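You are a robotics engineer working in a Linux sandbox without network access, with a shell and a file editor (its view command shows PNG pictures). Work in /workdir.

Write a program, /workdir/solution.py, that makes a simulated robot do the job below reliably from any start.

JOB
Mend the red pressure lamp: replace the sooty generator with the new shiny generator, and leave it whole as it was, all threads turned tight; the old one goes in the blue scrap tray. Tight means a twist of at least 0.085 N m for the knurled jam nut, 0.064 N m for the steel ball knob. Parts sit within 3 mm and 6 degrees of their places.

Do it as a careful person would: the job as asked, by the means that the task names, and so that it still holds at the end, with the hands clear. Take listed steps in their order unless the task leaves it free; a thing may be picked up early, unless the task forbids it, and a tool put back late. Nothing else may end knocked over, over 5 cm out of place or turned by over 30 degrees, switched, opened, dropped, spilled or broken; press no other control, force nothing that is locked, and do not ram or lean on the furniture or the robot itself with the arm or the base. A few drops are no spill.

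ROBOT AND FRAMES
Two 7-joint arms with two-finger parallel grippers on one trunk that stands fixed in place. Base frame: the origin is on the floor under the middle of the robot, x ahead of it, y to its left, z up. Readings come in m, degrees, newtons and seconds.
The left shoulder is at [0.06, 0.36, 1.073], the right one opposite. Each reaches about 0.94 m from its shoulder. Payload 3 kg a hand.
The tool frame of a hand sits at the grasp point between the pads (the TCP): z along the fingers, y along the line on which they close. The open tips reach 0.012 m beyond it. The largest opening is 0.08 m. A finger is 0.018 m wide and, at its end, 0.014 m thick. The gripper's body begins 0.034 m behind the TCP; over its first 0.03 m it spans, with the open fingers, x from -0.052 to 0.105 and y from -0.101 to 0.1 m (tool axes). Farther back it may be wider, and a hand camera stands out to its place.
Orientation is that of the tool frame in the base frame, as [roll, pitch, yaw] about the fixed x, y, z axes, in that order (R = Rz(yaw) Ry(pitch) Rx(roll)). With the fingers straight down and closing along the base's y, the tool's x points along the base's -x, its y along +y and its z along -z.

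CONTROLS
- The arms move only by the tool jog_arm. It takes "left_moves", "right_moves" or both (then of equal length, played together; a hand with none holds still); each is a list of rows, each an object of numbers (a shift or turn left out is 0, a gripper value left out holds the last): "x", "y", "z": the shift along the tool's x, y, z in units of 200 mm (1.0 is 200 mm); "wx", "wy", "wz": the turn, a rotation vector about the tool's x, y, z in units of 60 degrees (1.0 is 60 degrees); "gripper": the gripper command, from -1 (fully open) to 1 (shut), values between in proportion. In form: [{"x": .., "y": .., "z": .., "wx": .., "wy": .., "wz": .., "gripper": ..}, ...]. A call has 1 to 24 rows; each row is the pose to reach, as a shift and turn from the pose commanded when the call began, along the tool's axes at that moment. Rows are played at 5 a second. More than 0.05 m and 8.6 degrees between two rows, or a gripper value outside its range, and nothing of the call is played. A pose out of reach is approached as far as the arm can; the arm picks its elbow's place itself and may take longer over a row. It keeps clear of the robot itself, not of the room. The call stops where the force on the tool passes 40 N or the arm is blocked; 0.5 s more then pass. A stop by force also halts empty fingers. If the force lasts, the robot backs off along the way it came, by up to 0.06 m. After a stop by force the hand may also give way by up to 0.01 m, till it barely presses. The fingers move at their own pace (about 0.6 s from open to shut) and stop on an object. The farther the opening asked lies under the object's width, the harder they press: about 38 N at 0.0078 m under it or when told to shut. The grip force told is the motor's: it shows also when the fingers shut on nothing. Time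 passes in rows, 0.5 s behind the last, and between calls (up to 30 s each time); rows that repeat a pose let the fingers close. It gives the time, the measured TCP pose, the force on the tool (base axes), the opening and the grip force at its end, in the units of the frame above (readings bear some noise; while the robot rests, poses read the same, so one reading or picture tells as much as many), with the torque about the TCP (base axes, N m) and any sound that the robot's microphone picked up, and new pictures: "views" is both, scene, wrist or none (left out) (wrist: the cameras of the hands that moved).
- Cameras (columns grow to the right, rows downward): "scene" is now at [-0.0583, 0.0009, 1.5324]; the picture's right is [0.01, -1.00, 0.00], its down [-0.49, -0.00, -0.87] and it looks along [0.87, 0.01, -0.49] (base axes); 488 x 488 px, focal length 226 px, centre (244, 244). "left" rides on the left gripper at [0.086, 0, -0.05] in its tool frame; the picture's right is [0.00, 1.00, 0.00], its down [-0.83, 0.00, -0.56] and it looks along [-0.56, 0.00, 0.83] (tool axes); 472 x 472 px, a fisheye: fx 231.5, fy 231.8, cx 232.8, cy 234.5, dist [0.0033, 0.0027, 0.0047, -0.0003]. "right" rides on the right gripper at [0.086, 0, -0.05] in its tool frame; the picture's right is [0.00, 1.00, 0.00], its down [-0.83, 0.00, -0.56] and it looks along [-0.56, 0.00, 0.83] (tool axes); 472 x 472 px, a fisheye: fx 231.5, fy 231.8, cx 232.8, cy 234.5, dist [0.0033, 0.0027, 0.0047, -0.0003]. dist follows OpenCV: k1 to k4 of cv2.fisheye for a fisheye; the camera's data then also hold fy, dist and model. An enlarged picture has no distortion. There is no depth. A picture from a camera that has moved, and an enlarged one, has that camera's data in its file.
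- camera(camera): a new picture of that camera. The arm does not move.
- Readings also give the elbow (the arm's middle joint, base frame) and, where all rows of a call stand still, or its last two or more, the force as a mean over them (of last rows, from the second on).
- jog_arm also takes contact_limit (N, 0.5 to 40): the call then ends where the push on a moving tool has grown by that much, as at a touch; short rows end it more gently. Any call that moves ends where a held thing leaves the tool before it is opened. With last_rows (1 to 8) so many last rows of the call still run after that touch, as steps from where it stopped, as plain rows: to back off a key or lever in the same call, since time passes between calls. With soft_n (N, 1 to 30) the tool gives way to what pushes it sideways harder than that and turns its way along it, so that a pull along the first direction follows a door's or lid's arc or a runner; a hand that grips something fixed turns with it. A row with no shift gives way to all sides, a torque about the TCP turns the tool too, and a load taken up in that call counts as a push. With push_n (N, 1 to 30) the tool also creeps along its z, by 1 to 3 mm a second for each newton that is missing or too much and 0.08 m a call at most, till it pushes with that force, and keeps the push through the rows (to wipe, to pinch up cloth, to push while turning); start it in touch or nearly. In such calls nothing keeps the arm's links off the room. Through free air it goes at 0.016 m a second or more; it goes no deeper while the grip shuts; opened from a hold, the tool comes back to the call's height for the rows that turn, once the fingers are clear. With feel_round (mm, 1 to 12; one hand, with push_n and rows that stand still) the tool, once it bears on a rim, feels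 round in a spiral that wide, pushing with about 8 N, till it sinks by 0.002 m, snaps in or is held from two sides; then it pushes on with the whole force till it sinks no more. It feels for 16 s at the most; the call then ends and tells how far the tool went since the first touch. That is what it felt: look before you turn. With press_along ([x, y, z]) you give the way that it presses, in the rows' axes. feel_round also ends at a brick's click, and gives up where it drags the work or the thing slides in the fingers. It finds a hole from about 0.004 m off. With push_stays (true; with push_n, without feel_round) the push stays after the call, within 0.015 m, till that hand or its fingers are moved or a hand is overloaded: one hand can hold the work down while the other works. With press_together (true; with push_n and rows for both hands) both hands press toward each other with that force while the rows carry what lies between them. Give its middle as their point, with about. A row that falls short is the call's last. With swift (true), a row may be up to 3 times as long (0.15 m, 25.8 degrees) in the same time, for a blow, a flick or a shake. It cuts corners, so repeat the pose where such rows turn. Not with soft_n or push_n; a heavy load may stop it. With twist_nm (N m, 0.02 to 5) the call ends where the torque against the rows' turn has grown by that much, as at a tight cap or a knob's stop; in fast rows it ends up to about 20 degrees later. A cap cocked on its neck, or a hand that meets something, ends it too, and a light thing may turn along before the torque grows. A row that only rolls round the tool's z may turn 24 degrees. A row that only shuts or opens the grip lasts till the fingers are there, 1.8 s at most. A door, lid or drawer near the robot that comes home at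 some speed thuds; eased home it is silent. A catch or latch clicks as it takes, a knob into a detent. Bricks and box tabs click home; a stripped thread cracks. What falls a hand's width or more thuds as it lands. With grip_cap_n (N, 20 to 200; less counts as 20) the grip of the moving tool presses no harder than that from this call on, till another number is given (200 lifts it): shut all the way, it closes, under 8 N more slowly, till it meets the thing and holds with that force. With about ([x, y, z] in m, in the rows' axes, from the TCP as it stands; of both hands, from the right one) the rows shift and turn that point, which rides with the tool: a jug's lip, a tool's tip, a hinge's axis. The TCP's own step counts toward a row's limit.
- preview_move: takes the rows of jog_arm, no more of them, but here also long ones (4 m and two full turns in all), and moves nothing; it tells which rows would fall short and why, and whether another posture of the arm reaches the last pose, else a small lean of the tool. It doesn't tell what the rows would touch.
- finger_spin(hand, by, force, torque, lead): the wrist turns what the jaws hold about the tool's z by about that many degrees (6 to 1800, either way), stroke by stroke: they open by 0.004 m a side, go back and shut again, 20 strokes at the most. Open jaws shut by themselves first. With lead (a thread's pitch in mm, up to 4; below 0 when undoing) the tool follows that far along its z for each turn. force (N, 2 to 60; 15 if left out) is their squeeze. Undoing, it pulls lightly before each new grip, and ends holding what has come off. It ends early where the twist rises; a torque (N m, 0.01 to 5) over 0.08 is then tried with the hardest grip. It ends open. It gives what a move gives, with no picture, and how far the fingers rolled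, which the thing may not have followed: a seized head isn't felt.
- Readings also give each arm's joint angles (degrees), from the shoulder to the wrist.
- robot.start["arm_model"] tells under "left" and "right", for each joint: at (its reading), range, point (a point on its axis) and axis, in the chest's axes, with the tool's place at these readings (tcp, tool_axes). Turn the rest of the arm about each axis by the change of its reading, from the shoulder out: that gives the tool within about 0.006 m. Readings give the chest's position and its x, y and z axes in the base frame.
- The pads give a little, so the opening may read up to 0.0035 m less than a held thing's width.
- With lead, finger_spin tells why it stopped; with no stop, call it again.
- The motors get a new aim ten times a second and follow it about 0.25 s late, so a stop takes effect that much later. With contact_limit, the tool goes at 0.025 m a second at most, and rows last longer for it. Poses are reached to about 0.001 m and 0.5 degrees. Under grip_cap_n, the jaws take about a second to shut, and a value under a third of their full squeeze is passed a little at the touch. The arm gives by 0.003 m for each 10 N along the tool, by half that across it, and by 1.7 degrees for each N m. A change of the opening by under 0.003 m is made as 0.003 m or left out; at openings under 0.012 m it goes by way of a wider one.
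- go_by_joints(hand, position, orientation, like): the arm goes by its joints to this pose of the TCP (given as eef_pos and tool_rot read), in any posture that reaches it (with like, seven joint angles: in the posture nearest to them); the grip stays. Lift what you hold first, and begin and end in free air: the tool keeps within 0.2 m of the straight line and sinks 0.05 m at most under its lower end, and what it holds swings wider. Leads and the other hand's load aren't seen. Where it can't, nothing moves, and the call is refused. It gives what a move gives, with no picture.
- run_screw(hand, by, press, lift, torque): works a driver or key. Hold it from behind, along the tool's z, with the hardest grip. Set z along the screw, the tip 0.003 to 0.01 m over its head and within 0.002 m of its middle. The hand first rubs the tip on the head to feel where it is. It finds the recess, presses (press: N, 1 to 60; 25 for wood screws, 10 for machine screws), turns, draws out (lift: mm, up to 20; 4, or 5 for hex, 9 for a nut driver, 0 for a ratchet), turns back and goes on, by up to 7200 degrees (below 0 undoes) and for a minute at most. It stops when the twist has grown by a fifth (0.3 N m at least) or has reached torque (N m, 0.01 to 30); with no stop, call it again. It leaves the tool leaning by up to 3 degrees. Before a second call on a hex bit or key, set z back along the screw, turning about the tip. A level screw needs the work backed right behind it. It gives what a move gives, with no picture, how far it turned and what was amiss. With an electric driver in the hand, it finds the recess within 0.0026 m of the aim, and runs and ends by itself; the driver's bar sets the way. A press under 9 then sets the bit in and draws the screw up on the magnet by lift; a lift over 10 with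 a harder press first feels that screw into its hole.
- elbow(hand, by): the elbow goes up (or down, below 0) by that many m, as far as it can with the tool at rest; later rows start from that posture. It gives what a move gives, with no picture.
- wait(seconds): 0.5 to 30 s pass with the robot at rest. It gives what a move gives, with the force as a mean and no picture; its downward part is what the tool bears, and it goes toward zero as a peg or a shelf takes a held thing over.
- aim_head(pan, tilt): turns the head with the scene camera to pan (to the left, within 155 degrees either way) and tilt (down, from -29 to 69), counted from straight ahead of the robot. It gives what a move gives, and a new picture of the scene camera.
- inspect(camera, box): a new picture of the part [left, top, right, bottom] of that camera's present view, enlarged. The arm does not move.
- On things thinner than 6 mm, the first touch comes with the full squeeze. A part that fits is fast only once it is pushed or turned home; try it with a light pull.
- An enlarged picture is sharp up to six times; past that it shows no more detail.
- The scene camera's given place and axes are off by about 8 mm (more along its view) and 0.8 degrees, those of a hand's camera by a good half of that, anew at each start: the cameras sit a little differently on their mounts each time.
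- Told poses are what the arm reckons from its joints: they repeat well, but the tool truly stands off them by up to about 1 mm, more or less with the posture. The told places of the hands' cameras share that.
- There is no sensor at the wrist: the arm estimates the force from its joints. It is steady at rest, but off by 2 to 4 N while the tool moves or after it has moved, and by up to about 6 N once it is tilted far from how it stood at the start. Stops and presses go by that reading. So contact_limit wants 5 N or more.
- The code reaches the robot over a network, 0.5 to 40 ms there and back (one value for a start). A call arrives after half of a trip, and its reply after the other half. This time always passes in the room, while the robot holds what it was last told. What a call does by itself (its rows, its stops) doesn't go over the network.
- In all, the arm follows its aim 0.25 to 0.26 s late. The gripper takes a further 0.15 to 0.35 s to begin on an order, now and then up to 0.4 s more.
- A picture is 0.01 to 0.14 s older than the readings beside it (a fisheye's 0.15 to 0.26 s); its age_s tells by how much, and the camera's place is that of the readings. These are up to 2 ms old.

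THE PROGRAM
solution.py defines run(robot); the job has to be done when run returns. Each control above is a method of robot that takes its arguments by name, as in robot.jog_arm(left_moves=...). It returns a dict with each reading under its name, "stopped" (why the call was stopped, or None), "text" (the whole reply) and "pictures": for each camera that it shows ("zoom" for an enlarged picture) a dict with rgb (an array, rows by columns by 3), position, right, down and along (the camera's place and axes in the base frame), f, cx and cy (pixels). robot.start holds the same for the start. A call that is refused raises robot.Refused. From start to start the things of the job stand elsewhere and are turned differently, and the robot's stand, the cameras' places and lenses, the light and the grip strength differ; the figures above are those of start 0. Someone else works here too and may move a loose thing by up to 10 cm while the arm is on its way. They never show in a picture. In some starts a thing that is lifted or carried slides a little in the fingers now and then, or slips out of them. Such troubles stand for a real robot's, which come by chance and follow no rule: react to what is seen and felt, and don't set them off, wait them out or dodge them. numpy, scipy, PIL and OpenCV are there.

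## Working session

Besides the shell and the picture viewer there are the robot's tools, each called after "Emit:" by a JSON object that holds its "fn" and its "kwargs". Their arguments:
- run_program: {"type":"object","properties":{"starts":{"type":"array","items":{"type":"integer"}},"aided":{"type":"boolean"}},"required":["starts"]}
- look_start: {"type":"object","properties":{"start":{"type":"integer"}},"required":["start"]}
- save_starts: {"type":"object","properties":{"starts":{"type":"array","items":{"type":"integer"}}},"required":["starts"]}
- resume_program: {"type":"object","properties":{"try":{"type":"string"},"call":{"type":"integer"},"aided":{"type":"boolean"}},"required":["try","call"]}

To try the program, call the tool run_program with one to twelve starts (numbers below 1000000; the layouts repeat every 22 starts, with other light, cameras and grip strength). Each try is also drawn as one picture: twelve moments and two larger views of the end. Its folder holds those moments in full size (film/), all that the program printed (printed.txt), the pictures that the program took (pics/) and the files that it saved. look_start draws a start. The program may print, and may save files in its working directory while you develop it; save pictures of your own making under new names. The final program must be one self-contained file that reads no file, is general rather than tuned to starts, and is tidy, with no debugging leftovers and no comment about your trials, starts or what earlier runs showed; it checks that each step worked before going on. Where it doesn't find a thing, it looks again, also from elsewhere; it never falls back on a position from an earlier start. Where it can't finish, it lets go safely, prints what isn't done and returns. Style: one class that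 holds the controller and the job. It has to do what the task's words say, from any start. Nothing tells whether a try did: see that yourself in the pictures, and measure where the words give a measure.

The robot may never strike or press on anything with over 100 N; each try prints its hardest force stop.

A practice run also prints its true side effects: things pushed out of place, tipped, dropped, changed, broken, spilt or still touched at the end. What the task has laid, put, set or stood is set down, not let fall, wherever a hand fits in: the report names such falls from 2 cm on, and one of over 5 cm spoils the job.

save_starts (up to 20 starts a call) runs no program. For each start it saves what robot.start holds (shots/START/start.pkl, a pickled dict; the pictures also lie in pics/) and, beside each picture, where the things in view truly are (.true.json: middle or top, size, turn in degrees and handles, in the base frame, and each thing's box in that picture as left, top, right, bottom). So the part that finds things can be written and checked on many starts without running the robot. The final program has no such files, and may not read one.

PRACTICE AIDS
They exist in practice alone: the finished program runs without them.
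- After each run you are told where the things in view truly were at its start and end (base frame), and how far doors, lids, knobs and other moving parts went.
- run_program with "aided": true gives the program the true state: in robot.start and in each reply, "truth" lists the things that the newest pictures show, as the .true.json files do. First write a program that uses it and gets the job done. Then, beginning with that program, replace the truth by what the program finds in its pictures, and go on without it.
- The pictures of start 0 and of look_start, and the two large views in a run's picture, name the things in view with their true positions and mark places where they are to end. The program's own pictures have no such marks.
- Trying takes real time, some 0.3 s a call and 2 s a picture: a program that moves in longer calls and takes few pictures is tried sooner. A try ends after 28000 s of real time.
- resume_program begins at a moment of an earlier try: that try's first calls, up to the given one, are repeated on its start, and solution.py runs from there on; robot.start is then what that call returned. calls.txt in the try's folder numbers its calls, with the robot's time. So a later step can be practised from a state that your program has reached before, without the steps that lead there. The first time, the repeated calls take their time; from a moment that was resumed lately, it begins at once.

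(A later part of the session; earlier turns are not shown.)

```bash
cd /workdir; ls; ls dev tools; wc -l dev/*.py; sed -n 1,420p dev/final.py
```

```text
__pycache__
dev
lib.py
pics
runs
shots
solution.py
start0
tools
dev:
__pycache__
aided.py
ba1.pkl
ba1.py
chk1.py
chk2.py
data.py
dims.py
ev.py
ev2.py
faults.py
final.py
final_v1.py
knob.py
mock.py
plane.py
rz.py
shapes.py
t1.py
t2.py
t3.py
t4.py
t5.py
vis.py
wrap.py

tools:
build.py
mont.py
ortho.py
pics.py
sel.py
slides.py
   413 dev/aided.py
    38 dev/ba1.py
    18 dev/chk1.py
    14 dev/chk2.py
    18 dev/data.py
    54 dev/dims.py
    29 dev/ev.py
    35 dev/ev2.py
    19 dev/faults.py
  1259 dev/final.py
  1135 dev/final_v1.py
    19 dev/knob.py
   157 dev/mock.py
    16 dev/plane.py
    23 dev/rz.py
    20 dev/shapes.py
    18 dev/t1.py
    17 dev/t2.py
    20 dev/t3.py
    26 dev/t4.py
    23 dev/t5.py
   160 dev/vis.py
   147 dev/wrap.py
  3678 total
"""Mends the red pressure lamp: takes it apart, swaps the generator and puts it together again.

The left hand handles the parts and finds them by fitting wire models to its camera's pictures.
The right hand holds the lamp down and scraps the sooty generator.
Lengths are in metres and angles in degrees, unless a comment says otherwise.
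"""
from contextlib import suppress
from functools import cache
from itertools import islice
from types import SimpleNamespace

import cv2
import numpy as np
from scipy.spatial.transform import Rotation

UP = np.array([0., 0., 1.])

# ---------------------------------------------------------------- the robot

SHOULDERS = {'left': np.array([.06, .36, 1.073]), 'right': np.array([.06, -.36, 1.073])}
WRIST_BACK, WRIST_ASIDE, ARM_LENGTH = .207, .088, .7135
CAMERA_PLACE = np.array([.086, 0, -.05])
CAMERA_AXES = np.array([[0, 1, 0], [-.82687, 0, -.5624], [-.5624, 0, .82687]])
# Convex pieces of a finger, by their end faces in mm: half width, inner and outer side, place along the tool.
FINGER = [[(9, 0, 14, 11), (9, 0, 15, -9)], [(10, 8, 16, -9), (11, 16, 28, -25), (11, 10, 28, -36)]]
# Boxes in mm (x, y and z range in the tool frame): palm, camera, cable box and wrist.
HAND = [(-22, 22, -102, 102, -50, -34), (-32, 32, -102, 102, -104, -50), (65, 115, -25, 25, -105, -45),
        (-56, -30, -30, 30, -90, -50), (-48, 48, -48, 48, -260, -104)]
# The forearm's end in mm (toward the elbow, sideways, along the tool), from the wrist.
FOREARM = (33, 160, -60, 130, -55, 55)

# ---------------------------------------------------------------- the lamp and its repair board


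def wall(radius, low, high):
    return radius, 0, 0, low, 0, 0, high


def model(least, size, middle, rings=(), rods=(), solids=(), tint=(0, np.inf)):
    """A wire model in mm: rings (radius, z), rods (radius, two ends), upright cylinders that hide what is behind.

    least is the support at which it counts as seen, size and middle (a height) frame its picture,
    and tint bounds the ratio of blue to red in its colour.
    """
    return dict(least=least, size=size / 1000, middle=middle / 1000, tint=tint, turn=np.eye(3),
                rings=np.reshape(rings, (-1, 2)) / 1000, rods=np.reshape(rods, (-1, 7)) / 1000,
                solids=np.reshape(solids, (-1, 5)) / 1000)


STEEL, BRASS_OR_RED = (.6, np.inf), (0, .52)
MODELS = {
    'board': model(.3, 600, 0, rods=[(0, x, y, 0, x, y + 140, 0) for x in (-110, 110) for y in (-280, -140, 0, 140)]
                   + [(0, -110, y, 0, 110, y, 0) for y in (-280, 280)], solids=[(0, 0, 70, 0, 260)]),
    'block': model(.6, 70, 14, rings=[(6.3, 14)]),
    'gallery': model(.4, 160, 120, rings=[(51.5, 120.9), (49.7, 114.5), (59.7, 113.8), (36.7, 115.7)]),
    'stub': model(.45, 70, 126, rings=[(6.1, 125.6), (3.2, 126.7)]),
    'stud': model(.4, 70, 265, rings=[(2, 271)], rods=[wall(3, 260, 269)]),
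    'knob': model(.38, 80, 12, rings=[(8.8, 21.9), (12.1, 6), (8.4, .5), (3, 0)], rods=[wall(12.25, 6, 18)],
                  solids=[(0, 0, 12.1, 6, 19), (0, 0, 8.4, 0, 21.9)], tint=STEEL),
    'hood': model(.5, 170, 25, rings=[(65.45, 8.9), (29, 48.4)], solids=[(0, 0, 29, 46, 48.4)], tint=BRASS_OR_RED),
    'globe': model(.5, 150, 75, rings=[(46.5, 99), (48.75, 99.6), (46.6, 1.5), (48.85, 1.8)]),
    'burner': model(.35, 140, 85, rings=[(2, 158), (5.55, .6), (7.7, 10.3)],
                    rods=[wall(3, 104, 156), (0, 8, -5, 99, 8, 5, 99), (0, -35, -5, 88, -35, 5, 88)]
                    + [(0, -32, y, 97, -6, y, 97) for y in (-7.8, 7.8)]
                    + [(3.9, 0, 9 * side, 94.5, 0, 20 * side, 94.5) for side in (-1, 1)],
                    solids=[(0, 0, 5.55, 0, 86), (0, 0, 7.7, 10.3, 12), (-27, 0, 8, 75, 86), (-14, 0, 7, 80, 97)]),
    'cup': model(.4, 80, 8, rings=[(12.7, 12.7), (11.9, 13.1), (3.65, 12.2), (5.05, 12.2), (12.8, 1.3), (3.65, 0)],
                 rods=[wall(12.85, 2, 12)], solids=[(0, 0, 12.7, 0, 12.2)], tint=STEEL),
    'nut': model(.45, 80, 20, rings=[(9.4, 29.8), (3.65, 29.8), (10.4, 1.5), (6.3, 0)], rods=[wall(10.3, 2, 28)],
                 solids=[(0, 0, 9.4, 0, 29.8), (0, 0, 10.3, 1, 28.5)], tint=BRASS_OR_RED),
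    'new generator': model(.4, 100, 45, rings=[(5, 11.8), (5, 10.3), (2.8, .8), (1.15, 82)],
                           rods=[wall(2.95, 14, 74)], solids=[(0, 0, 2.8, 0, 76), (0, 0, 5, 10, 11.8)], tint=BRASS_OR_RED),
}


def part(base, seat, grip, width, opening, force, hover, columns, proud=0., beside=0., rights=0):
    """How a part sits on the lamp and how it is handled.

    Fitted, its foot is seat over the board, in line with base; it rests proud of that till screwed or pushed home.
    It is gripped at grip over its foot and beside its axis; hover above that, the hand stops to look.
    columns are cylinders (radius, height) that contain it.
    A part that can be picked up after toppling rights itself from a lean of up to rights.
    """
    return SimpleNamespace(base=base, seat=seat, grip=grip, width=width, opening=opening, force=force, hover=hover,
                           columns=columns, radius=columns[0][0], length=columns[-1][1], proud=proud, beside=beside,
                           rights=rights)


PARTS = {
    'knob': part('stud', .260, .015, .0243, .040, 25, .035, [(.0123, .0225)], proud=.006, rights=16),
    'hood': part('stud', .206, .044, .0574, .080, 25, .045, [(.066, .020), (.048, .034), (.030, .053)]),
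    'globe': part('gallery', .113, .098, .0040, .012, 30, .060, [(.049, .100)], beside=.0475),
    'burner': part('gallery', .113, .131, .0055, .020, 200, .045, [(.040, .100), (.004, .158)], proud=.0013),
    'cup': part('stub', .146, .020, .0255, .037, 20, .055, [(.0128, .013)], rights=21),
    'nut': part('stub', .116, .023, .0203, .031, 30, .070, [(.0104, .030)], proud=.0055, rights=16),
    'old generator': part('stub', .116, .056, .0050, .030, 30, .000, [(.006, .012), (.003, .082)]),
    'new generator': part('stub', .116, .061, .0053, .022, 30, .040, [(.0045, .012), (.003, .082)], rights=2),
}
STUB_RADIUS, DECK, THREAD_PITCH = .027, .115, .001
BOARD_HALF, BOARD_THICK, TRAY_SIDES, TRAY_RIM = (.11, .28), .012, (.09, .125), .018
# Where parts wait: on the board, in its frame, or on the lamp's deck, in the lamp's frame.
BLOCK = (.055, .16, 0)
BOARD_PLACES = {'knob': (-.088, .105, 0), 'hood': (-.047, .22, 0), 'new generator': (-.06, -.135, .004)}
DECK_PLACES = {'cup': (.028, 0, DECK), 'nut': (.005, -.032, DECK)}
# Upright tubes (x, y, height, outer radius, inner radius or -1 if solid) that contain the fixed things:
# the fount, gallery, rim, socket, stub and valve wheel, and the board's block, holder, peg and cleats.
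LAMP_BODY = [(0, 0, .066, .072, -1), (0, 0, .112, .061, -1), (0, 0, .119, .052, .05), (0, 0, .124, .008, -1),
             (-.027, 0, .127, .006, -1), (-.07, 0, .1, .018, -1)]
FIXTURES = [(.055, .16, .014, .018, -1), (-.06, -.135, .014, .018, -1), (-.06, .135, .014, .005, -1),
            (-.04, -.069, .008, .014, -1), (-.04, .069, .008, .014, -1), (.08, 0, .008, .014, -1)]

# ---------------------------------------------------------------- ways of working

# Hand poses (yaw, tilt, place from the hood's foot) from which the camera's mount is measured.
CALIBRATION_POSES = [(70, 0, (0, 0, .125)), (0, 20, (0, 0, .12)), (0, 0, (-.02, 0, .115)), (-90, 0, (0, 0, .11)),
                     (-180, -45, (-.05, 0, .13)), (-120, -45, (-.03, -.03, .14)), (-150, -20, (-.06, -.03, .17))]
# Hand poses (yaw, tilt, shift) from which to look for a thing that isn't where it was.
VANTAGES = [(-150, -30, (-.09, -.03, 0)), (-100, -30, (-.02, -.12, 0)), (-75, 0, (0, -.02, 0)), (0, 0, (0, 0, 0))]
# Sideways shifts to try when a part doesn't go in.
NUDGES = np.array([(0, 0, 0), (0, 0, 0), (1, 0, 0), (-1, 0, 0), (0, 1, 0), (0, -1, 0)]) * .0015
LOOKOUT, RIGHT_REST = 1.3, np.array([.5, -.3, 1.15])
STROKE = 72
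# The left hand's range of yaw, and the least gap that it keeps from other things.
YAWS, MARGIN = (-195, 80), .003

# ---------------------------------------------------------------- geometry


def rotations(vectors):
    return Rotation.from_rotvec(vectors, degrees=True).as_matrix()


def rotation_vector(matrix):
    return Rotation.from_matrix(matrix).as_rotvec(degrees=True)


def toward(angle):
    return rotations(angle * UP)[:, 0]


def bearing(vector):
    return np.degrees(np.arctan2(vector[1], vector[0]))


def wrap(angle):
    return (angle + 180) % 360 - 180


def level(point, z):
    return np.array([point[0], point[1], z])


def apart(a, b):
    return np.hypot(a[0] - b[0], a[1] - b[1])


def attitude(yaw, tilt):
    """The tool's axes: fingers down and swung by tilt toward yaw, with the camera on the other side."""
    return rotations(yaw * UP) @ rotations([0, -tilt, 0]) @ np.diag([-1., 1, -1])


def in_reach(hand, tcp, tool):
    wrist = tool.T @ (tcp - SHOULDERS[hand]) - WRIST_BACK * UP
    return np.hypot(np.hypot(wrist[0], wrist[1]) - WRIST_ASIDE, wrist[2]) <= ARM_LENGTH


def leaned(hand, tcp, tool):
    """The tool's axes, leaned outward no more than the arm needs to reach tcp."""
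    axis = np.cross(tcp - SHOULDERS[hand], UP)
    leans = rotations(np.outer(np.arange(0, 50, .25), axis / np.linalg.norm(axis))) @ tool
    return next((axes for axes in leans if in_reach(hand, tcp, axes)), leans[-1])


def foot_height(name, turn):
    """How high a part's foot is over the surface that it rests on, turned that way."""
    return PARTS[name].radius * np.hypot(turn[0, 2], turn[1, 2]) - PARTS[name].length * min(turn[2, 2], 0)


def gap(points, tubes):
    """The least distance of some points from upright tubes; below zero if one lies inside."""
    aside = np.linalg.norm(points[:, None, :2] - tubes[:, :2], axis=2)
    return np.max([aside - tubes[:, 3], tubes[:, 4] - aside, points[:, 2:] - tubes[:, 2]], axis=0).min(initial=1)


def jog_row(shift, turn):
    return dict(zip(('x', 'y', 'z', 'wx', 'wy', 'wz'), map(float, [*shift / .2, *turn / 60])))


@cache
def box_points(box):
    lines = [np.linspace(low, high, int(abs(high - low) / 8) + 2) for low, high in np.reshape(box, (3, 2))]
    return np.stack(np.meshgrid(*lines), -1).reshape(-1, 3) / 1000


def arm_points(hand, tcp, tool, opening):
    """Points that fill the hand and the end of its forearm."""
    fingers = [(-10, 10, side * round(opening * 500), side * (round(opening * 500) + thick), *span)
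               for side in (-1, 1) for thick, span in ((15, (-9, 12)), (28, (-34, -14)))]
    wrist = tcp - WRIST_BACK * tool[:, 2]
    elbow = SHOULDERS[hand] + .2 * toward(bearing(tcp - SHOULDERS[hand])) + .26 * UP
    aside = np.cross(elbow - wrist, tool[:, 2])
    aside /= np.linalg.norm(aside)
    return np.vstack([tcp + box_points(box) @ tool.T for box in HAND + fingers]
                     + [wrist + box_points(FOREARM) @ np.array([np.cross(tool[:, 2], aside), aside, tool[:, 2]])])


# ---------------------------------------------------------------- vision
# A mount is the camera's shift and turn from its told place on the hand.
# A state is a model's place and its turn about its middle, followed by a mount: twelve numbers.


def sample(image, pixels):
    return cv2.remap(image, pixels.astype(np.float32), None, cv2.INTER_LINEAR)


def camera(view, mount):
    eye = view['tcp'] + (CAMERA_PLACE + mount[..., :3]) @ view['tool'].T
    return eye, CAMERA_AXES @ np.swapaxes(view['tool'] @ rotations(mount[..., 3:]), -1, -2)


def rays(view, mount, pixels):
    """The camera's place and the directions, one unit deep, in which it sees the pixels."""
    eye, axes = camera(view, mount)
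    return eye, np.insert((pixels - view['centre']) / view['f'], 2, 1, axis=-1) @ axes


def make_view(picture, tcp, opening, mount):
    """An enlarged picture with its edge directions and a mask that leaves out the hand."""
    told = np.array([picture[axis] for axis in ('right', 'down', 'along')])
    image = cv2.GaussianBlur(np.log(picture['rgb'].astype(np.float32) + 25), (0, 0), 1.)
    dx, dy = (cv2.Sobel(image, cv2.CV_32F, *order, scale=.125) for order in ((1, 0), (0, 1)))
    xx, xy, yy = (dx * dx).sum(2), (dx * dy).sum(2), (dy * dy).sum(2)
    view = dict(tcp=tcp, tool=Rotation.from_matrix(told.T @ CAMERA_AXES).as_matrix(), image=image,
                rgb=picture['rgb'], edges=np.dstack([xx - yy, 2 * xy]) / (xx + yy + .03 ** 2)[..., None],
                f=picture['f'], centre=np.array([picture['cx'], picture['cy']]))
    pieces = [[(sx * x, sy * (opening * 500 + y), z) for x, *ys, z in piece for y in ys for sx in (-1, 1)]
              for piece in FINGER for sy in (-1, 1)]
    pieces.append([(x, y, z) for x, z in ((22, -33), (32, -70)) for y in (-60, 60)])
    eye, axes = camera(view, mount)
    free = np.ones(image.shape[:2], np.float32)
    for piece in pieces:
        seen = (np.array(piece) / 1000 @ view['tool'].T + tcp - eye) @ axes.T
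        corners = seen[:, :2] / seen[:, 2:] * view['f'] + view['centre']
        cv2.fillConvexPoly(free, cv2.convexHull(np.clip(corners, -9e3, 9e3).astype(np.int32)), 0)
    return dict(view, free=cv2.erode(free, np.ones((5, 5))))


def outline(shape, eyes):
    """Points on a model's edges, their directions and whether they show, for each eye in the model's frame."""
    points, tangents = [], []
    for radius, z in shape['rings']:
        count = int(np.clip(radius * 2000, 14, 56))
        angles = np.arctan2(eyes[:, 1:2], eyes[:, :1]) + (np.arange(count) + .5) * 2 * np.pi / count
        points.append(np.dstack([radius * np.cos(angles), radius * np.sin(angles), np.full_like(angles, z)]))
        tangents.append(np.dstack([-np.sin(angles), np.cos(angles), np.zeros_like(angles)]))
    for rod in shape['rods']:
        radius, first, last = rod[0], rod[1:4], rod[4:]
        length = np.linalg.norm(last - first)
        line, axis = np.linspace(first, last, int(np.clip(length * 400, 4, 14))), (last - first) / length
        beside = np.cross(axis, eyes - first)
        distance = np.linalg.norm(beside, axis=1, keepdims=True) + 1e-9
        near = np.minimum(radius / distance, 1)
        for side in (-1, 1) if radius else (1,):
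            rim = near * np.cross(beside, axis) + side * np.sqrt(1 - near ** 2) * beside
            points.append(line + (radius / distance * rim)[:, None])
            tangents.append(np.broadcast_to(axis, points[-1].shape))
    points, tangents = np.concatenate(points, 1), np.concatenate(tangents, 1)
    shows, sight = np.ones(points.shape[:2], bool), eyes[:, None] - points
    for x, y, radius, low, high in shape['solids']:
        start, way = points[..., :2] - (x, y), sight[..., :2]
        ends = [(z - points[..., 2]) / (sight[..., 2] + 1e-9) for z in (low + .0003, high - .0003)]
        first, last = np.clip(np.minimum(*ends), 0, 1), np.clip(np.maximum(*ends), 0, 1)
        nearest = np.clip(-(start * way).sum(2) / ((way ** 2).sum(2) + 1e-12), first, last)
        shows &= (last <= first) | (np.linalg.norm(start + nearest[..., None] * way, axis=2) > radius - .0003)
    return points, tangents, shows


def drawn(view, shape, states):
    """For each state the pixels of a model's edges, their normals, their weights and whether they face the camera."""
    eyes, axes = camera(view, states[:, 6:])
    turn = rotations(states[:, 3:6]) @ shape['turn']
    middle = shape['middle'] * UP
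    eyes = np.einsum('bji,bj->bi', turn, eyes - states[:, :3] - shape['turn'] @ middle) + middle
    axes = np.swapaxes(axes @ turn, 1, 2)
    points, tangents, shows = outline(shape, eyes)
    points, tangents = (points - eyes[:, None]) @ axes, tangents @ axes
    flat = points[..., :2] / np.maximum(points[..., 2:], .005)
    along = tangents[..., :2] - flat * tangents[..., 2:]
    normals = along[..., ::-1] * (1, -1) / (np.linalg.norm(along, axis=2, keepdims=True) + 1e-9)
    pixels = flat * view['f'] + view['centre']
    return pixels, normals, shows * sample(view['free'], pixels), shows


def support(view, shape, states, blur=0.):
    """How well the picture's edges follow the model in each state: about 0 by chance, 1 at the very best."""
    edges = cv2.GaussianBlur(view['edges'], (0, 0), blur) if blur else view['edges']
    scores = []
    for some in np.array_split(states, len(states) // 2000 + 1):
        pixels, normals, weights, shows = drawn(view, shape, some)
        seen, x, y = sample(edges, pixels), normals[..., 0], normals[..., 1]
        match = seen[..., 0] * (x * x - y * y) + seen[..., 1] * 2 * x * y
        scores.append((match * weights).sum(1) / np.maximum(weights.sum(1), .4 * shows.sum(1) + 1))
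    return np.concatenate(scores)


def nearest_edges(view, pixels, normals, reach):
    """For each point the way along its normal to the likeliest edge, and how clear that edge is."""
    steps = np.arange(-2 * reach - 2, 2 * reach + 2.1, .5)
    across = pixels[:, None] + normals[:, None] * steps[:, None]
    slope = np.linalg.norm(np.gradient(sample(view['image'], across), axis=1), axis=2) * 2
    before, peak, after = slope[:, :-2], slope[:, 1:-1], slope[:, 2:]
    clear = (peak > before) * (peak >= after) * peak ** 2 / (peak ** 2 + .03 ** 2)
    best = (clear * np.sqrt(peak) * np.exp(-.5 * (steps[1:-1] / reach) ** 2)).argmax(1)
    before, peak, after, clear = (values[np.arange(len(best)), best] for values in (before, peak, after, clear))
    return steps[best + 1] + .25 * (before - after) / np.minimum(before - 2 * peak + after, -1e-9), clear


def refine(views, shape, state, guess, spread, reaches):
    """Robust least squares that draws the model's edges onto those of the pictures."""
    free = np.flatnonzero(spread)
    units = np.eye(12)[free] * spread
    for reach in reaches:
        slopes, gaps, weights = [], [], []
        for view in views:
            pixels, normals, weight, _ = drawn(view, shape, np.vstack([state, state + units * 1e-3]))
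            gap, clear = nearest_edges(view, pixels[0], normals[0], reach)
            slopes.append(((pixels[1:] - pixels[0]) * normals[0]).sum(2).T * 1e3)
            gaps.append(gap)
            weights.append(weight[0] * clear)
        slopes, gaps, weights = np.vstack(slopes), np.concatenate(gaps), np.concatenate(weights)
        step, to_guess = np.zeros(len(free)), (guess - state)[free] / spread[free]
        for scale in (reach, reach / 2, reach / 2):
            weighted = slopes.T * .3 * weights / (1 + ((gaps - slopes @ step) / scale) ** 2) ** 2
            step = np.linalg.solve(weighted @ slopes + 4 * np.eye(len(free)), weighted @ gaps + 4 * to_guess)
        state = state + step @ units
    return state


def locate(view, shape, foot, spread, mount, budget=12000, keep=8):
    """The likeliest fits of a model near foot, best first. spread bounds its place and then its turn."""
    guess = np.r_[foot, 0, 0, 0, mount]
    spread = np.pad(np.array(spread, float), (0, 12 - len(spread)))
    units = np.eye(12)[np.flatnonzero(spread)] * spread
    pixels, normals, _, shows = drawn(view, shape, np.vstack([guess, guess + units * 1e-3]))
    travel = np.sqrt(((((pixels[1:] - pixels[0]) * normals[0]).sum(2) * 1e3)[:, shows[0]] ** 2).mean(1))
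    pitch = 2.
    while np.prod(2 * np.round(travel / pitch) + 1) > budget:
        pitch *= 1.05
    counts = np.round(travel / pitch).astype(int)
    cells = np.indices(2 * counts + 1).reshape(len(units), -1).T - counts
    states = guess + cells / np.maximum(counts, 1) @ units
    scores, fits = support(view, shape, states, pitch / 2), []
    while len(fits) < keep and scores.max() > -1:
        best = scores.argmax()
        scores[np.abs(cells - cells[best]).max(1) <= 2] = -1
        state = refine([view], shape, states[best], guess, spread, (pitch + 1, 2.5, 2, 1.5, 1.5))
        turn = rotations(state[3:6]) @ shape['turn']
        middle = state[:3] + shape['turn'][:, 2] * shape['middle']
        fits.append(SimpleNamespace(foot=middle - turn[:, 2] * shape['middle'], middle=middle, turn=turn,
                                    support=support(view, shape, state[None])[0]))
    return sorted(fits, key=lambda fit: -fit.support)


def has_tint(view, shape, fit, mount):
    """Whether the picture has the model's colour inside its outline."""
    pixels, _, weights, _ = drawn(view, dict(shape, turn=fit.turn), np.r_[fit.foot, 0, 0, 0, mount][None])
    rim = pixels[weights > .5].astype(np.int32)
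    if len(rim) < 5:
        return False
    inside = cv2.fillConvexPoly(np.zeros(view['free'].shape, np.uint8), cv2.convexHull(rim), 1) * view['free'] > 0
    rgb = view['rgb'][inside] + 4.
    return inside.any() and shape['tint'][0] < np.median(rgb[:, 2] / rgb[:, 0]) < shape['tint'][1]


def colour_mask(view, channel, ratio):
    """Where one colour channel outweighs both others by that ratio."""
    rgb = cv2.GaussianBlur(view['rgb'].astype(np.float32), (0, 0), 1.) + 8
    return ((rgb[..., channel] > ratio * np.delete(rgb, channel, 2).max(2)) * view['free'] > 0).astype(np.uint8)


def red_patches(view, mount):
    """The camera's place and the ways to the largest red patches, each as long as if the patch were the hood."""
    red = cv2.morphologyEx(colour_mask(view, 0, 1.7), cv2.MORPH_CLOSE, np.ones((5, 5)))
    cv2.drawContours(red, cv2.findContours(red, cv2.RETR_EXTERNAL, cv2.CHAIN_APPROX_SIMPLE)[0], -1, 1, cv2.FILLED)
    inside = cv2.distanceTransform(red, cv2.DIST_L2, 5)
    for _ in range(3):
        _, radius, _, middle = cv2.minMaxLoc(inside)
        if radius > view['f'] / 40:
            cv2.circle(inside, middle, int(radius * 1.5), 0, cv2.FILLED)
            eye, ray = rays(view, mount, np.array(middle))
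            yield eye, ray * MODELS['hood']['rings'][0, 0] * view['f'] / radius


def find_hood(views, mount):
    """The foot of the red hood, tried at the red patches of some pictures, or None."""
    fits = [locate(view, MODELS['hood'], eye + way * share - .015 * UP, [.03] * 3, mount, 5000)[0]
            for view in views for eye, way in red_patches(view, mount) for share in (.6, .7, .8, .9, 1.)]
    best = max(fits, key=lambda fit: fit.support, default=None)
    return best.foot if best and best.support > MODELS['hood']['least'] + .1 else None


def find_tray(view, z):
    """The blue tray whose rim is at height z: its middle, its direction and the covered share of its floor."""
    blue, trays = colour_mask(view, 2, 1.25), []
    patches = cv2.morphologyEx(blue, cv2.MORPH_CLOSE, np.ones((25, 25)))
    for contour in cv2.findContours(patches, cv2.RETR_EXTERNAL, cv2.CHAIN_APPROX_SIMPLE)[0]:
        eye, ways = rays(view, np.zeros(6), contour[:, 0])
        if ways[:, 2].max() < -.2:
            corners = eye + ways * (z - eye[2]) / ways[:, 2:]
            middle, sides, angle = cv2.minAreaRect(corners[:, :2].astype(np.float32))
            inside = cv2.drawContours(np.zeros_like(blue), [contour], -1, 1, cv2.FILLED)
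            inside = cv2.distanceTransform(inside, cv2.DIST_L2, 5)
            floor = (inside >= .35 * inside.max()) * view['free'] > 0
            trays.append(SimpleNamespace(misfit=np.abs(np.sort(sides) - TRAY_SIDES).max(), middle=level(middle, z),
                                         yaw=angle + 90 * (sides[1] > sides[0]),
                                         covered=(floor > blue).sum() / max(floor.sum(), 1)))
    best = min(trays, key=lambda tray: tray.misfit, default=None)
    return best if best and best.misfit < .025 else None
```

```bash
cd /workdir; sed -n 420,860p dev/final.py
```

```text
class Mender:
    """The controller and the job. A step that goes wrong raises RuntimeError and is then tried again."""

    def __init__(self, robot):
        self.robot, self.now, self.at_rest = robot, robot.start, False
        self.lenses = robot.start.get('pictures')
        self.aims = {hand: (self.heading(hand), 0) for hand in SHOULDERS}
        self.held = dict.fromkeys(SHOULDERS)
        self.mount = np.zeros(6)
        self.board, self.board_yaw, self.burner_yaw = None, 0., 0.
        self.places, self.fallen, self.tray, self.undone = {}, {}, None, []

    # ------------------------------------------------------------ the arms

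    def call(self, control, **arguments):
        reply = getattr(self.robot, control)(**arguments)
        self.at_rest = control in ('wait', 'inspect')
        if 'left_eef_pos' in reply:
            self.now = reply
        return reply

    def tcp(self, hand='left'):
        return np.array(self.now[hand + '_eef_pos'])

    def tool(self, hand='left'):
        return Rotation.from_euler('xyz', self.now[hand + '_tool_rot'], degrees=True).as_matrix()

    def heading(self, hand, near=0.):
        """The hand's yaw, counted so that it lies within half a turn of near."""
        return near + wrap(bearing(self.tool(hand)[:, 1]) - 90 - near)

    def jog(self, rows, hand='left', **limits):
        """Plays rows. Returns False if a contact or twist limit ended them."""
        stop = self.call('jog_arm', **{hand + '_moves': rows}, **limits)['stopped']
        unasked = stop and 'as much as' not in stop and 'amount asked' not in stop
        if unasked:
            self.call('wait', seconds=1.5)
        self.check_hold(hand)
        if unasked:
            raise RuntimeError(stop)
        return not stop

    def move(self, to, yaw=None, tilt=None, hand='left', step=.04, turn=8., opening=None, **limits):
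        """Moves the TCP straight to a point. Returns False if a limit stopped it on the way."""
        last_yaw, last_tilt = self.aims[hand]
        yaw, tilt = last_yaw if yaw is None else yaw, last_tilt if tilt is None else tilt
        while True:
            start, axes, last_yaw = self.tcp(hand), self.tool(hand), self.heading(hand, last_yaw)
            swing = yaw - last_yaw
            tip = rotation_vector(rotations(-swing * UP) @ attitude(yaw, tilt) @ axes.T)
            count = int(max(np.linalg.norm(to - start) / step, np.hypot(swing, np.linalg.norm(tip)) / turn))
            while True:
                count += 1
                shares = np.arange(1, min(count, 24) + 1) / count
                shifts = np.outer(shares, to - start)
                tools = [leaned(hand, start + shift, rotations(share * swing * UP) @ rotations(share * tip) @ axes)
                         for share, shift in zip(shares, shifts)]
                if all(np.linalg.norm(rotation_vector(a.T @ b)) < 8.5 for a, b in zip([axes] + tools, tools)):
                    break
            rows = [jog_row(axes.T @ shift, rotation_vector(axes.T @ tool)) for shift, tool in zip(shifts, tools)]
            if opening is not None:
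                rows[0]['gripper'] = 1 - opening / .04
            try:
                arrived = self.jog(rows, hand, **limits)
            finally:
                last_yaw = self.heading(hand, last_yaw + swing * shares[-1] / 2)
                self.aims[hand] = last_yaw, tilt
            if not arrived or count <= 24:
                self.aims[hand] = yaw, tilt
                if arrived and np.linalg.norm(self.tcp(hand) - to) > .015:
                    raise RuntimeError(f'the {hand} hand falls short of its aim')
                return arrived

    def rise(self, by, hand='left', **options):
        return self.move(self.tcp(hand) + by * UP, hand=hand, **options)

    def grip(self, opening, hand='left', force=200):
        self.jog([{'gripper': 1 - opening / .04}], hand, grip_cap_n=force)

    def travel(self, to, yaw, tilt=0, opening=None):
        """Takes the empty left hand to a point: up, over everything and down, unless it is nearly there."""
        if apart(self.tcp(), to) > .01 or abs(yaw - self.aims['left'][0]) > 10 or tilt != self.aims['left'][1]:
            height = max(self.top() + .04, self.board[2] + .29, to[2])
            if self.tcp()[2] < height - .005:
                self.move(level(self.tcp(), height))
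            self.move(level(to, height), yaw, tilt, opening=opening)
        self.move(to, yaw, tilt, opening=opening)

    def rest_left(self):
        """Takes the left hand aside, and brings its elbow back over the forearm if it has wandered."""
        self.travel(self.on_board(-.14, .13, .36), -60)
        joints = list(self.now['left_joint angles'])
        if abs(joints[2] - 8) > 12:
            joints[0], joints[2] = joints[0] + joints[2] - 8, 8
            with suppress(self.robot.Refused):
                self.call('go_by_joints', hand='left', position=self.now['left_eef_pos'],
                          orientation=self.now['left_tool_rot'], like=joints)

    def rest_right(self):
        """Draws the right hand back along its fingers and takes it aside."""
        if np.linalg.norm(self.tcp('right') - RIGHT_REST) > .02:
            self.rise(.015, 'right')
            self.move(self.tcp('right') - .1 * self.tool('right')[:, 2], hand='right')
            self.move(level(self.tcp('right'), max(self.tcp('right')[2], self.board[2] + .18)), hand='right')
            self.move(RIGHT_REST, 40, 30, 'right')

    # ------------------------------------------------------------ where things are

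    def on_board(self, *place):
        return self.board + rotations(self.board_yaw * UP) @ place

    def lamp_yaw(self):
        return bearing(self.places['gallery'] - self.places['stub'])

    def on_lamp(self, *place):
        return self.places['gallery'] + rotations(self.lamp_yaw() * UP) @ place

    def seat(self, name):
        return self.places[PARTS[name].base] + PARTS[name].seat * UP

    def mouth(self, name):
        """Where a part comes to rest on the lamp before it is screwed or pushed home."""
        return self.seat(name) + PARTS[name].proud * UP

    def parking(self, name):
        if name in DECK_PLACES:
            return self.on_lamp(*DECK_PLACES[name])
        if name in BOARD_PLACES:
            return self.on_board(*BOARD_PLACES[name])
        return self.places['block'] + (.003 if name == 'burner' else 0) * UP

    def turn(self, name):
        return self.fallen.get(name, rotations(self.burner_yaw * UP))

    def is_near(self, name, place, within=.012):
        return np.linalg.norm(self.places[name] - place) < within and self.turn(name)[2, 2] > .9

    def is_astray(self, name):
        return not self.is_near(name, self.seat(name)) and not self.is_near(name, self.parking(name))

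    def ground(self, point):
        """The point of the board, or of the table round it, that lies under a point."""
        off = np.abs((point - self.board) @ rotations(self.board_yaw * UP))[:2] > BOARD_HALF
        return level(point, self.board[2] - BOARD_THICK * off.any())

    def tubes(self, without=None):
        """Upright tubes (middle of the top, outer and inner radius) that contain all that stands on the board."""
        away = [without] + [held.name for held in self.held.values() if held]
        tubes = [(*self.on_lamp(*tube[:3]), *tube[3:]) for tube in LAMP_BODY]
        tubes += [(*self.on_board(*tube[:3]), *tube[3:]) for tube in FIXTURES]
        tubes += [(*foot + height * UP, radius, -1) for name, foot in self.places.items()
                  if name in PARTS and name not in away for radius, height in PARTS[name].columns]
        if self.tray and without:
            rim = [(x, y, 0) for x in np.linspace(-.5, .5, 11) for y in np.linspace(-.5, .5, 7) if .5 in (abs(x), abs(y))]
            rim = rim * np.r_[TRAY_SIDES[::-1], 0] @ rotations(self.tray.yaw * UP).T + self.tray.middle
            tubes += [(*point, .003, -1) for point in rim]
        return np.array(tubes)

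    def top(self):
        return self.tubes()[:, 2].max()

    def room(self, hand, tcp, tool, opening, floor, without=None):
        """The least gap between the hand in that pose and other things, unknown ones beyond the board included."""
        points, tubes = arm_points(hand, tcp, tool, opening), self.tubes(without)
        x, y, z = ((points - self.board) @ rotations(self.board_yaw * UP)).T
        beyond = np.maximum(np.minimum(.17 - x, .3 - y), np.maximum(z - .28, -BOARD_HALF[0] - x)).min()
        over = points[:, 2].min() - min(floor, self.board[2])
        return min(4 * over, beyond, gap(points[points[:, 2] < tubes[:, 2].max() + .012], tubes), .012)

    # ------------------------------------------------------------ looking

    def look(self, point, size, hand='left'):
        """An enlarged picture that shows about that size round a point."""
        if not self.at_rest:
            self.call('wait', seconds=.5)
        lens, mount = self.lenses[hand], self.mount * (hand == 'left')
        eye, axes = camera(dict(tcp=self.tcp(hand), tool=self.tool(hand)), mount)
        ray = axes @ (point - eye)
        aside = np.hypot(ray[0], ray[1]) + 1e-9
        half = np.clip(lens['f'] * np.arctan2(size / 2, np.linalg.norm(ray)), 40, 160)
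        middle = (lens['cx'], lens['cy']) + lens['f'] * np.arctan2(aside, ray[2]) * ray[:2] / aside
        middle = np.clip(middle, 20 + half, len(lens['rgb']) - 20 - half)
        reply = self.call('inspect', camera=hand, box=[int(edge) for edge in (*(middle - half), *(middle + half))])
        return make_view(reply['pictures']['zoom'], self.tcp(hand), self.now[hand + '_opening'], mount)

    def sight(self, name, ground, spread, budget=12000):
        """A look for a thing that rests over a point, in each posture that it may have: the picture and the fits."""
        shape, fits = MODELS[name], []
        postures = [(rotations(self.burner_yaw * UP), 40 * (name == 'burner'))]
        if name in self.fallen and PARTS[name].rights:
            postures += [(rotations([0, 90, 0]), 180), (rotations([0, 180, 0]), 0)][:1 + (PARTS[name].length < .05)]
        view = self.look(ground + shape['middle'] * UP, shape['size'] + 2 * max(spread - .015, 0))
        for turn, twist in postures:
            foot = level(ground - turn[:, 2] * shape['middle'], ground[2] + (turn[2, 2] < .9 and foot_height(name, turn)))
            fits += locate(view, dict(shape, turn=turn), foot, [spread, spread, 0, 0, 0, twist], self.mount,
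                           budget * (1 + twist // 45), int(8 + 200 * spread))
        return view, sorted(fits, key=lambda fit: -fit.support)

    def note(self, name, fit):
        shift = fit.foot - self.places[name]
        for moved in ('gallery', 'stub', 'stud') if name == 'gallery' else (name,):
            self.places[moved] = self.places[moved] + shift
        if name in self.fallen:
            self.fallen[name] = fit.turn
        if name == 'burner':
            self.burner_yaw = bearing(fit.turn[:, 0])

    def find(self, name, spread=.008):
        """Looks for a thing where it should be, and notes its exact place. Returns whether it is there."""
        ground = self.places[name]
        if name in self.fallen:
            turn = self.fallen[name]
            ground = level(ground + turn[:, 2] * MODELS[name]['middle'], ground[2] - foot_height(name, turn))
        fit = self.sight(name, ground, spread)[1][0]
        found = fit.support > MODELS[name]['least'] + .05 * (name in self.fallen)
        if found:
            self.note(name, fit)
        return found

    def search(self, name):
        """Looks for a part all over the board and the lamp's deck. Returns whether it is found."""
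        shape, found, tubes = MODELS[name], [], self.tubes(name)
        areas = [(self.on_board(0, y, 0), .13) for y in (-.22, 0, .22)]
        if name in DECK_PLACES or name == 'new generator':
            areas.append((self.on_lamp(0, 0, DECK), .045))

        def plausible(view, fits):
            return (fit for fit in fits if (name == 'globe' or gap(fit.middle[None], tubes) > 0)
                    and has_tint(view, shape, fit, self.mount))

        for ground, spread in areas:
            for guess in islice(plausible(*self.sight(name, ground, spread, 40000)), 3):
                under = level(guess.middle, ground[2]) if ground[2] > self.board[2] else self.ground(guess.middle)
                found += islice(plausible(*self.sight(name, under, .008)), 1)
        best = max(found, key=lambda fit: fit.support, default=None)
        if best and best.support > shape['least'] + .1:
            self.note(name, best)
            return True
        return False

    def spot(self, name):
        """Finds a thing: from here if it can be seen, else from other places."""
        if self.find(name):
            return
        if name in PARTS:
            self.fallen.setdefault(name, self.turn(name))
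        for yaw, tilt, shift in VANTAGES:
            self.travel(level(self.places[name] + shift, max(self.top() + .05, self.board[2] + .3)), yaw, tilt)
            if self.search(name) if name in PARTS and not self.find(name) else self.find(name):
                return
        raise RuntimeError(f'the {name} is nowhere to be seen')

    # ------------------------------------------------------------ ways to grip a part

    def hold(self, name, foot, turn, yaw, tilt, endwise=False):
        """How the left hand would hold a part that rests so: across it or by its ends, its tips off the ground."""
        part, tool = PARTS[name], attitude(yaw, tilt)
        along = part.length / 2 if endwise else part.grip if turn[2, 2] > .9 else min(part.grip, part.length + .003)
        tcp = foot + along * turn[:, 2] + part.beside * toward(yaw - 90)
        tcp[2] = max(tcp[2], foot[2] - foot_height(name, turn) + .001 + np.abs(tool[2]) @ (.01, 0, .012))
        width = part.length if endwise else part.width
        return SimpleNamespace(name=name, width=width, opening=width + part.opening - part.width, yaw=yaw, tilt=tilt,
                               foot=tool.T @ (foot - tcp), turn=tool.T @ turn, tcp=tcp)

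    def ease(self, hold, foot, yaw, tilt):
        """The room that the left hand has when it holds a part so, its foot at that point; -1 if out of reach."""
        tool = attitude(yaw, tilt)
        tcp, floor = foot - tool @ hold.foot, foot[2] - foot_height(hold.name, tool @ hold.turn)
        if hold.opening > .0801 or not YAWS[0] <= yaw <= YAWS[1] or not in_reach('left', tcp, tool):
            return -1
        return self.room('left', tcp, tool, hold.opening, floor, hold.name)

    def holds(self, name, near):
        """All holds for which there is room round a stray part, the easiest first."""
        foot, turn, holds = self.places[name], self.turn(name), []
        lying = abs(turn[2, 2]) < .5
        for swing in range(0, 360, 90 if lying else 15):
            yaw = ((bearing(turn[:, 2]) if lying else near) + swing - YAWS[0]) % 360 + YAWS[0]
            for tilt in (0, 20, -20, -35, -45, -50):
                hold = self.hold(name, foot, turn, yaw, tilt, lying and swing % 180)
                holds.append((self.ease(hold, foot, yaw, tilt), 1e-5 * (abs(tilt) + abs(yaw - near)), hold))
        return [hold for room, _, hold in sorted(holds, key=lambda way: way[1] - way[0]) if room > MARGIN]

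    def ends(self, hold, ground, upright):
        """The poses (foot, yaw, tilt) in which a part so held can be set on a point: upright, or else on its side."""
        outward = bearing(ground - SHOULDERS['left'])
        for tilt in sorted(range(-70, 71, 5), key=lambda tilt: -(attitude(0, tilt) @ hold.turn)[2, 2] * upright
                           + abs(tilt - hold.tilt) * 1e-6):
            rise = np.degrees(np.arcsin(np.clip((attitude(0, tilt) @ hold.turn)[2, 2], -1, 1)))
            if rise >= 90 - PARTS[hold.name].rights - .1 if upright else abs(rise) < (.1 if hold.tilt == tilt else 0) + 20.1 * (
                    (attitude(hold.yaw, hold.tilt) @ hold.turn)[2, 2] < -.5):
                for swing in (50, 65, 35, 80, 20, 0, -30, -60, 110)[:9 if abs(tilt) < 40 else 5]:
                    yaw = outward + swing - 180 * (tilt < 0)
                    foot = ground + foot_height(hold.name, attitude(yaw, tilt) @ hold.turn) * UP
                    if self.ease(hold, foot, yaw, tilt) > MARGIN:
                        yield foot, yaw, tilt

    def plan(self, name, yaw, tilt):
        """A hold for a part, and where to set it down again if it can't be got upright at that tilt in one go."""
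        if not self.is_astray(name):
            return self.hold(name, self.places[name], self.turn(name), yaw, tilt), None
        holds = self.holds(name, yaw)
        for hold in holds:
            if hold.tilt == tilt and self.turn(name)[2, 2] > .9:
                return hold, None
        parked = [(hold, end) for hold in holds for end in islice(self.ends(hold, self.parking(name), True), 1)]
        if parked:
            return min(parked, key=lambda way: way[1][0][2] + 1e-5 * abs(way[1][2]))
        clear = [self.on_board(x, y, 0) for x in np.arange(-.085, .09, .03) for y in np.arange(-.24, .25, .03)]
        clear = [spot for spot in clear if gap(spot[None], self.tubes(name)) > PARTS[name].length / 2 + .008]
        for spot in sorted(clear, key=lambda spot: apart(spot, self.on_board(-.05, -.08, 0))):
            for hold in holds:
                for foot, *pose in self.ends(hold, spot, False):
                    axis = (attitude(*pose) @ hold.turn)[:, 2]
                    turn = rotations(bearing(axis) * UP) @ rotations([0, 90, 0])
                    shift, after = level(-axis, 0) * PARTS[name].length / 2, wrap(bearing(-axis))
                    rest = spot + shift + PARTS[name].radius * UP
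                    if self.ease(self.hold(name, rest, turn, after, 20), rest, after, 20) > 2 * MARGIN:
                        return hold, (foot + shift, *pose)
        raise RuntimeError(f'the hand has no room round the {name}')

    # ------------------------------------------------------------ taking a part

    def take(self, name, yaw, tilt=0):
        """Gets a part upright into the left hand: loosens it if it is fitted, follows it if it has been moved,
        and stands it up in stages if it has toppled."""
        if self.held['left']:
            return
        if name in self.fallen:
            self.spot(name)
        for _ in range(10):
            hold, end = self.plan(name, yaw, tilt)
            foot, axis = self.places[name], self.turn(name)[:, 2]
            self.travel(hold.tcp + PARTS[name].hover * UP, hold.yaw, hold.tilt, hold.opening)
            self.spot(name)
            if np.linalg.norm(self.places[name] - foot) > .008 or self.turn(name)[:, 2] @ axis < .99:
                continue
            self.reach(hold, hold.tcp + self.places[name] - foot)
            loosen = {'knob': self.unscrew_knob, 'burner': self.pull_burner, 'nut': self.unscrew_nut}.get(name)
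            if loosen and self.is_near(name, self.seat(name)):
                loosen(hold)
            else:
                self.grasp(hold)
            if end is None:
                self.fallen.pop(name, None)
                return
            self.restand(*end)
        raise RuntimeError(f'the {name} does not stay upright in one place')

    def reach(self, hold, point):
        """Lowers the open fingers round a part."""
        self.travel(point + PARTS[hold.name].hover * .7 * UP, hold.yaw, hold.tilt)
        if not self.move(point, contact_limit=7) and not self.move(point, contact_limit=6):
            if self.tcp()[2] > point[2] + .006:
                raise RuntimeError(f'something is in the way of the {hold.name}')
            point = self.tcp() + .001 * UP
        self.move(point)

    def grasp(self, hold, hand='left'):
        self.grip(0, hand, PARTS[hold.name].force)
        if abs(self.now[hand + '_opening'] - hold.width) > .003:
            raise RuntimeError(f'the {hold.name} is not between the fingers')
        hold.foot = self.tool(hand).T @ (self.places[hold.name] - self.tcp(hand))
        hold.turn = self.tool(hand).T @ self.turn(hold.name)
        self.held[hand] = hold

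    def restand(self, foot, yaw, tilt):
        """Turns the held part over, high above everything, and sets it down at foot."""
        name, height = self.held['left'].name, self.top() + .07
        self.lift(height)
        self.carry(level(foot, height), yaw, tilt)
        self.set_down(lambda _: foot, .03)
        self.fallen[name] = self.tool() @ self.held['left'].turn
        self.open_fingers()
        self.rise(PARTS[name].hover, step=.015)
        self.spot(name)

    def check_hold(self, hand):
        """Raises if the hand has lost its part, after noting where that most likely is."""
        held = self.held[hand]
        if held and self.now[hand + '_opening'] < held.width / 2:
            foot, self.held[hand] = self.held_foot(hand), None
            known = [self.mouth(held.name), self.parking(held.name)]
            self.places[held.name] = next((place for place in known if apart(place, foot) < .015), self.ground(foot))
            self.fallen[held.name] = rotations(self.burner_yaw * UP)
            raise RuntimeError(f'the {held.name} slipped out of the fingers')

    # ------------------------------------------------------------ carrying and setting down

    def held_foot(self, hand='left'):
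        return self.tcp(hand) + self.tool(hand) @ self.held[hand].foot

    def measure_hold(self):
        """Looks at how the part sits in the fingers, for it may have slid."""
        held = self.held['left']
        shape, twist = dict(MODELS[held.name], turn=self.tool() @ held.turn), 5 * (held.name == 'burner')
        view = self.look(self.held_foot() + shape['middle'] * UP, shape['size'])
        same, slid = (locate(view, shape, self.held_foot() - drop * UP, [.002, .002, span, 0, 0, twist], self.mount)[0]
                      for drop, span in ((0, .001), (.007, .012)))
        fit = slid if slid.support > same.support + .06 else same
        if fit.support > shape['least']:
            held.foot, held.turn = self.tool().T @ (fit.foot - self.tcp()), self.tool().T @ fit.turn

    def carry(self, foot, yaw=None, tilt=None, **options):
        """Moves the held part's foot straight to a point."""
        yaw, tilt = (last if new is None else new for last, new in zip(self.aims['left'], (yaw, tilt)))
        tool = attitude(yaw, tilt)
        for _ in range(3):
            tcp = foot - tool @ self.held['left'].foot
            tool = leaned('left', tcp, attitude(yaw, tilt))
        return self.move(tcp, yaw, tilt, **options)

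    def lift(self, height):
        """Draws the held part straight up, gently at first, till its foot is at that height."""
        foot = self.held_foot()
        if not self.carry(level(foot, min(foot[2] + .03, height)), step=.005, contact_limit=12):
            raise RuntimeError(f"the {self.held['left'].name} is caught")
        self.carry(level(foot, height), step=.015)
        self.measure_hold()
        if self.held_foot()[2] < height - .003:
            self.carry(level(foot, height))

    def set_down(self, place, entry, landmark=None):
        """Lowers the held part till it rests at place(name). At entry above that, it is lined up by sight."""
        name = self.held['left'].name
        for nudge in NUDGES:
            self.carry(place(name) + entry * UP, contact_limit=8)
            self.measure_hold()
            if landmark:
                self.find(landmark)
            foot = place(name) + nudge
            self.carry(foot + entry * UP, contact_limit=10)
            self.carry(foot + min(.008, entry / 2) * UP, step=.004, contact_limit=6)
            rests = not self.carry(foot - .007 * UP, step=.002, contact_limit=5)
            if rests and self.held_foot()[2] > foot[2] + .0035:
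                self.measure_hold()
            if rests and self.held_foot()[2] < foot[2] + .0035:
                self.places[name] = place(name)
                return
            self.carry(level(self.held_foot(), foot[2] + entry), step=.01)
```

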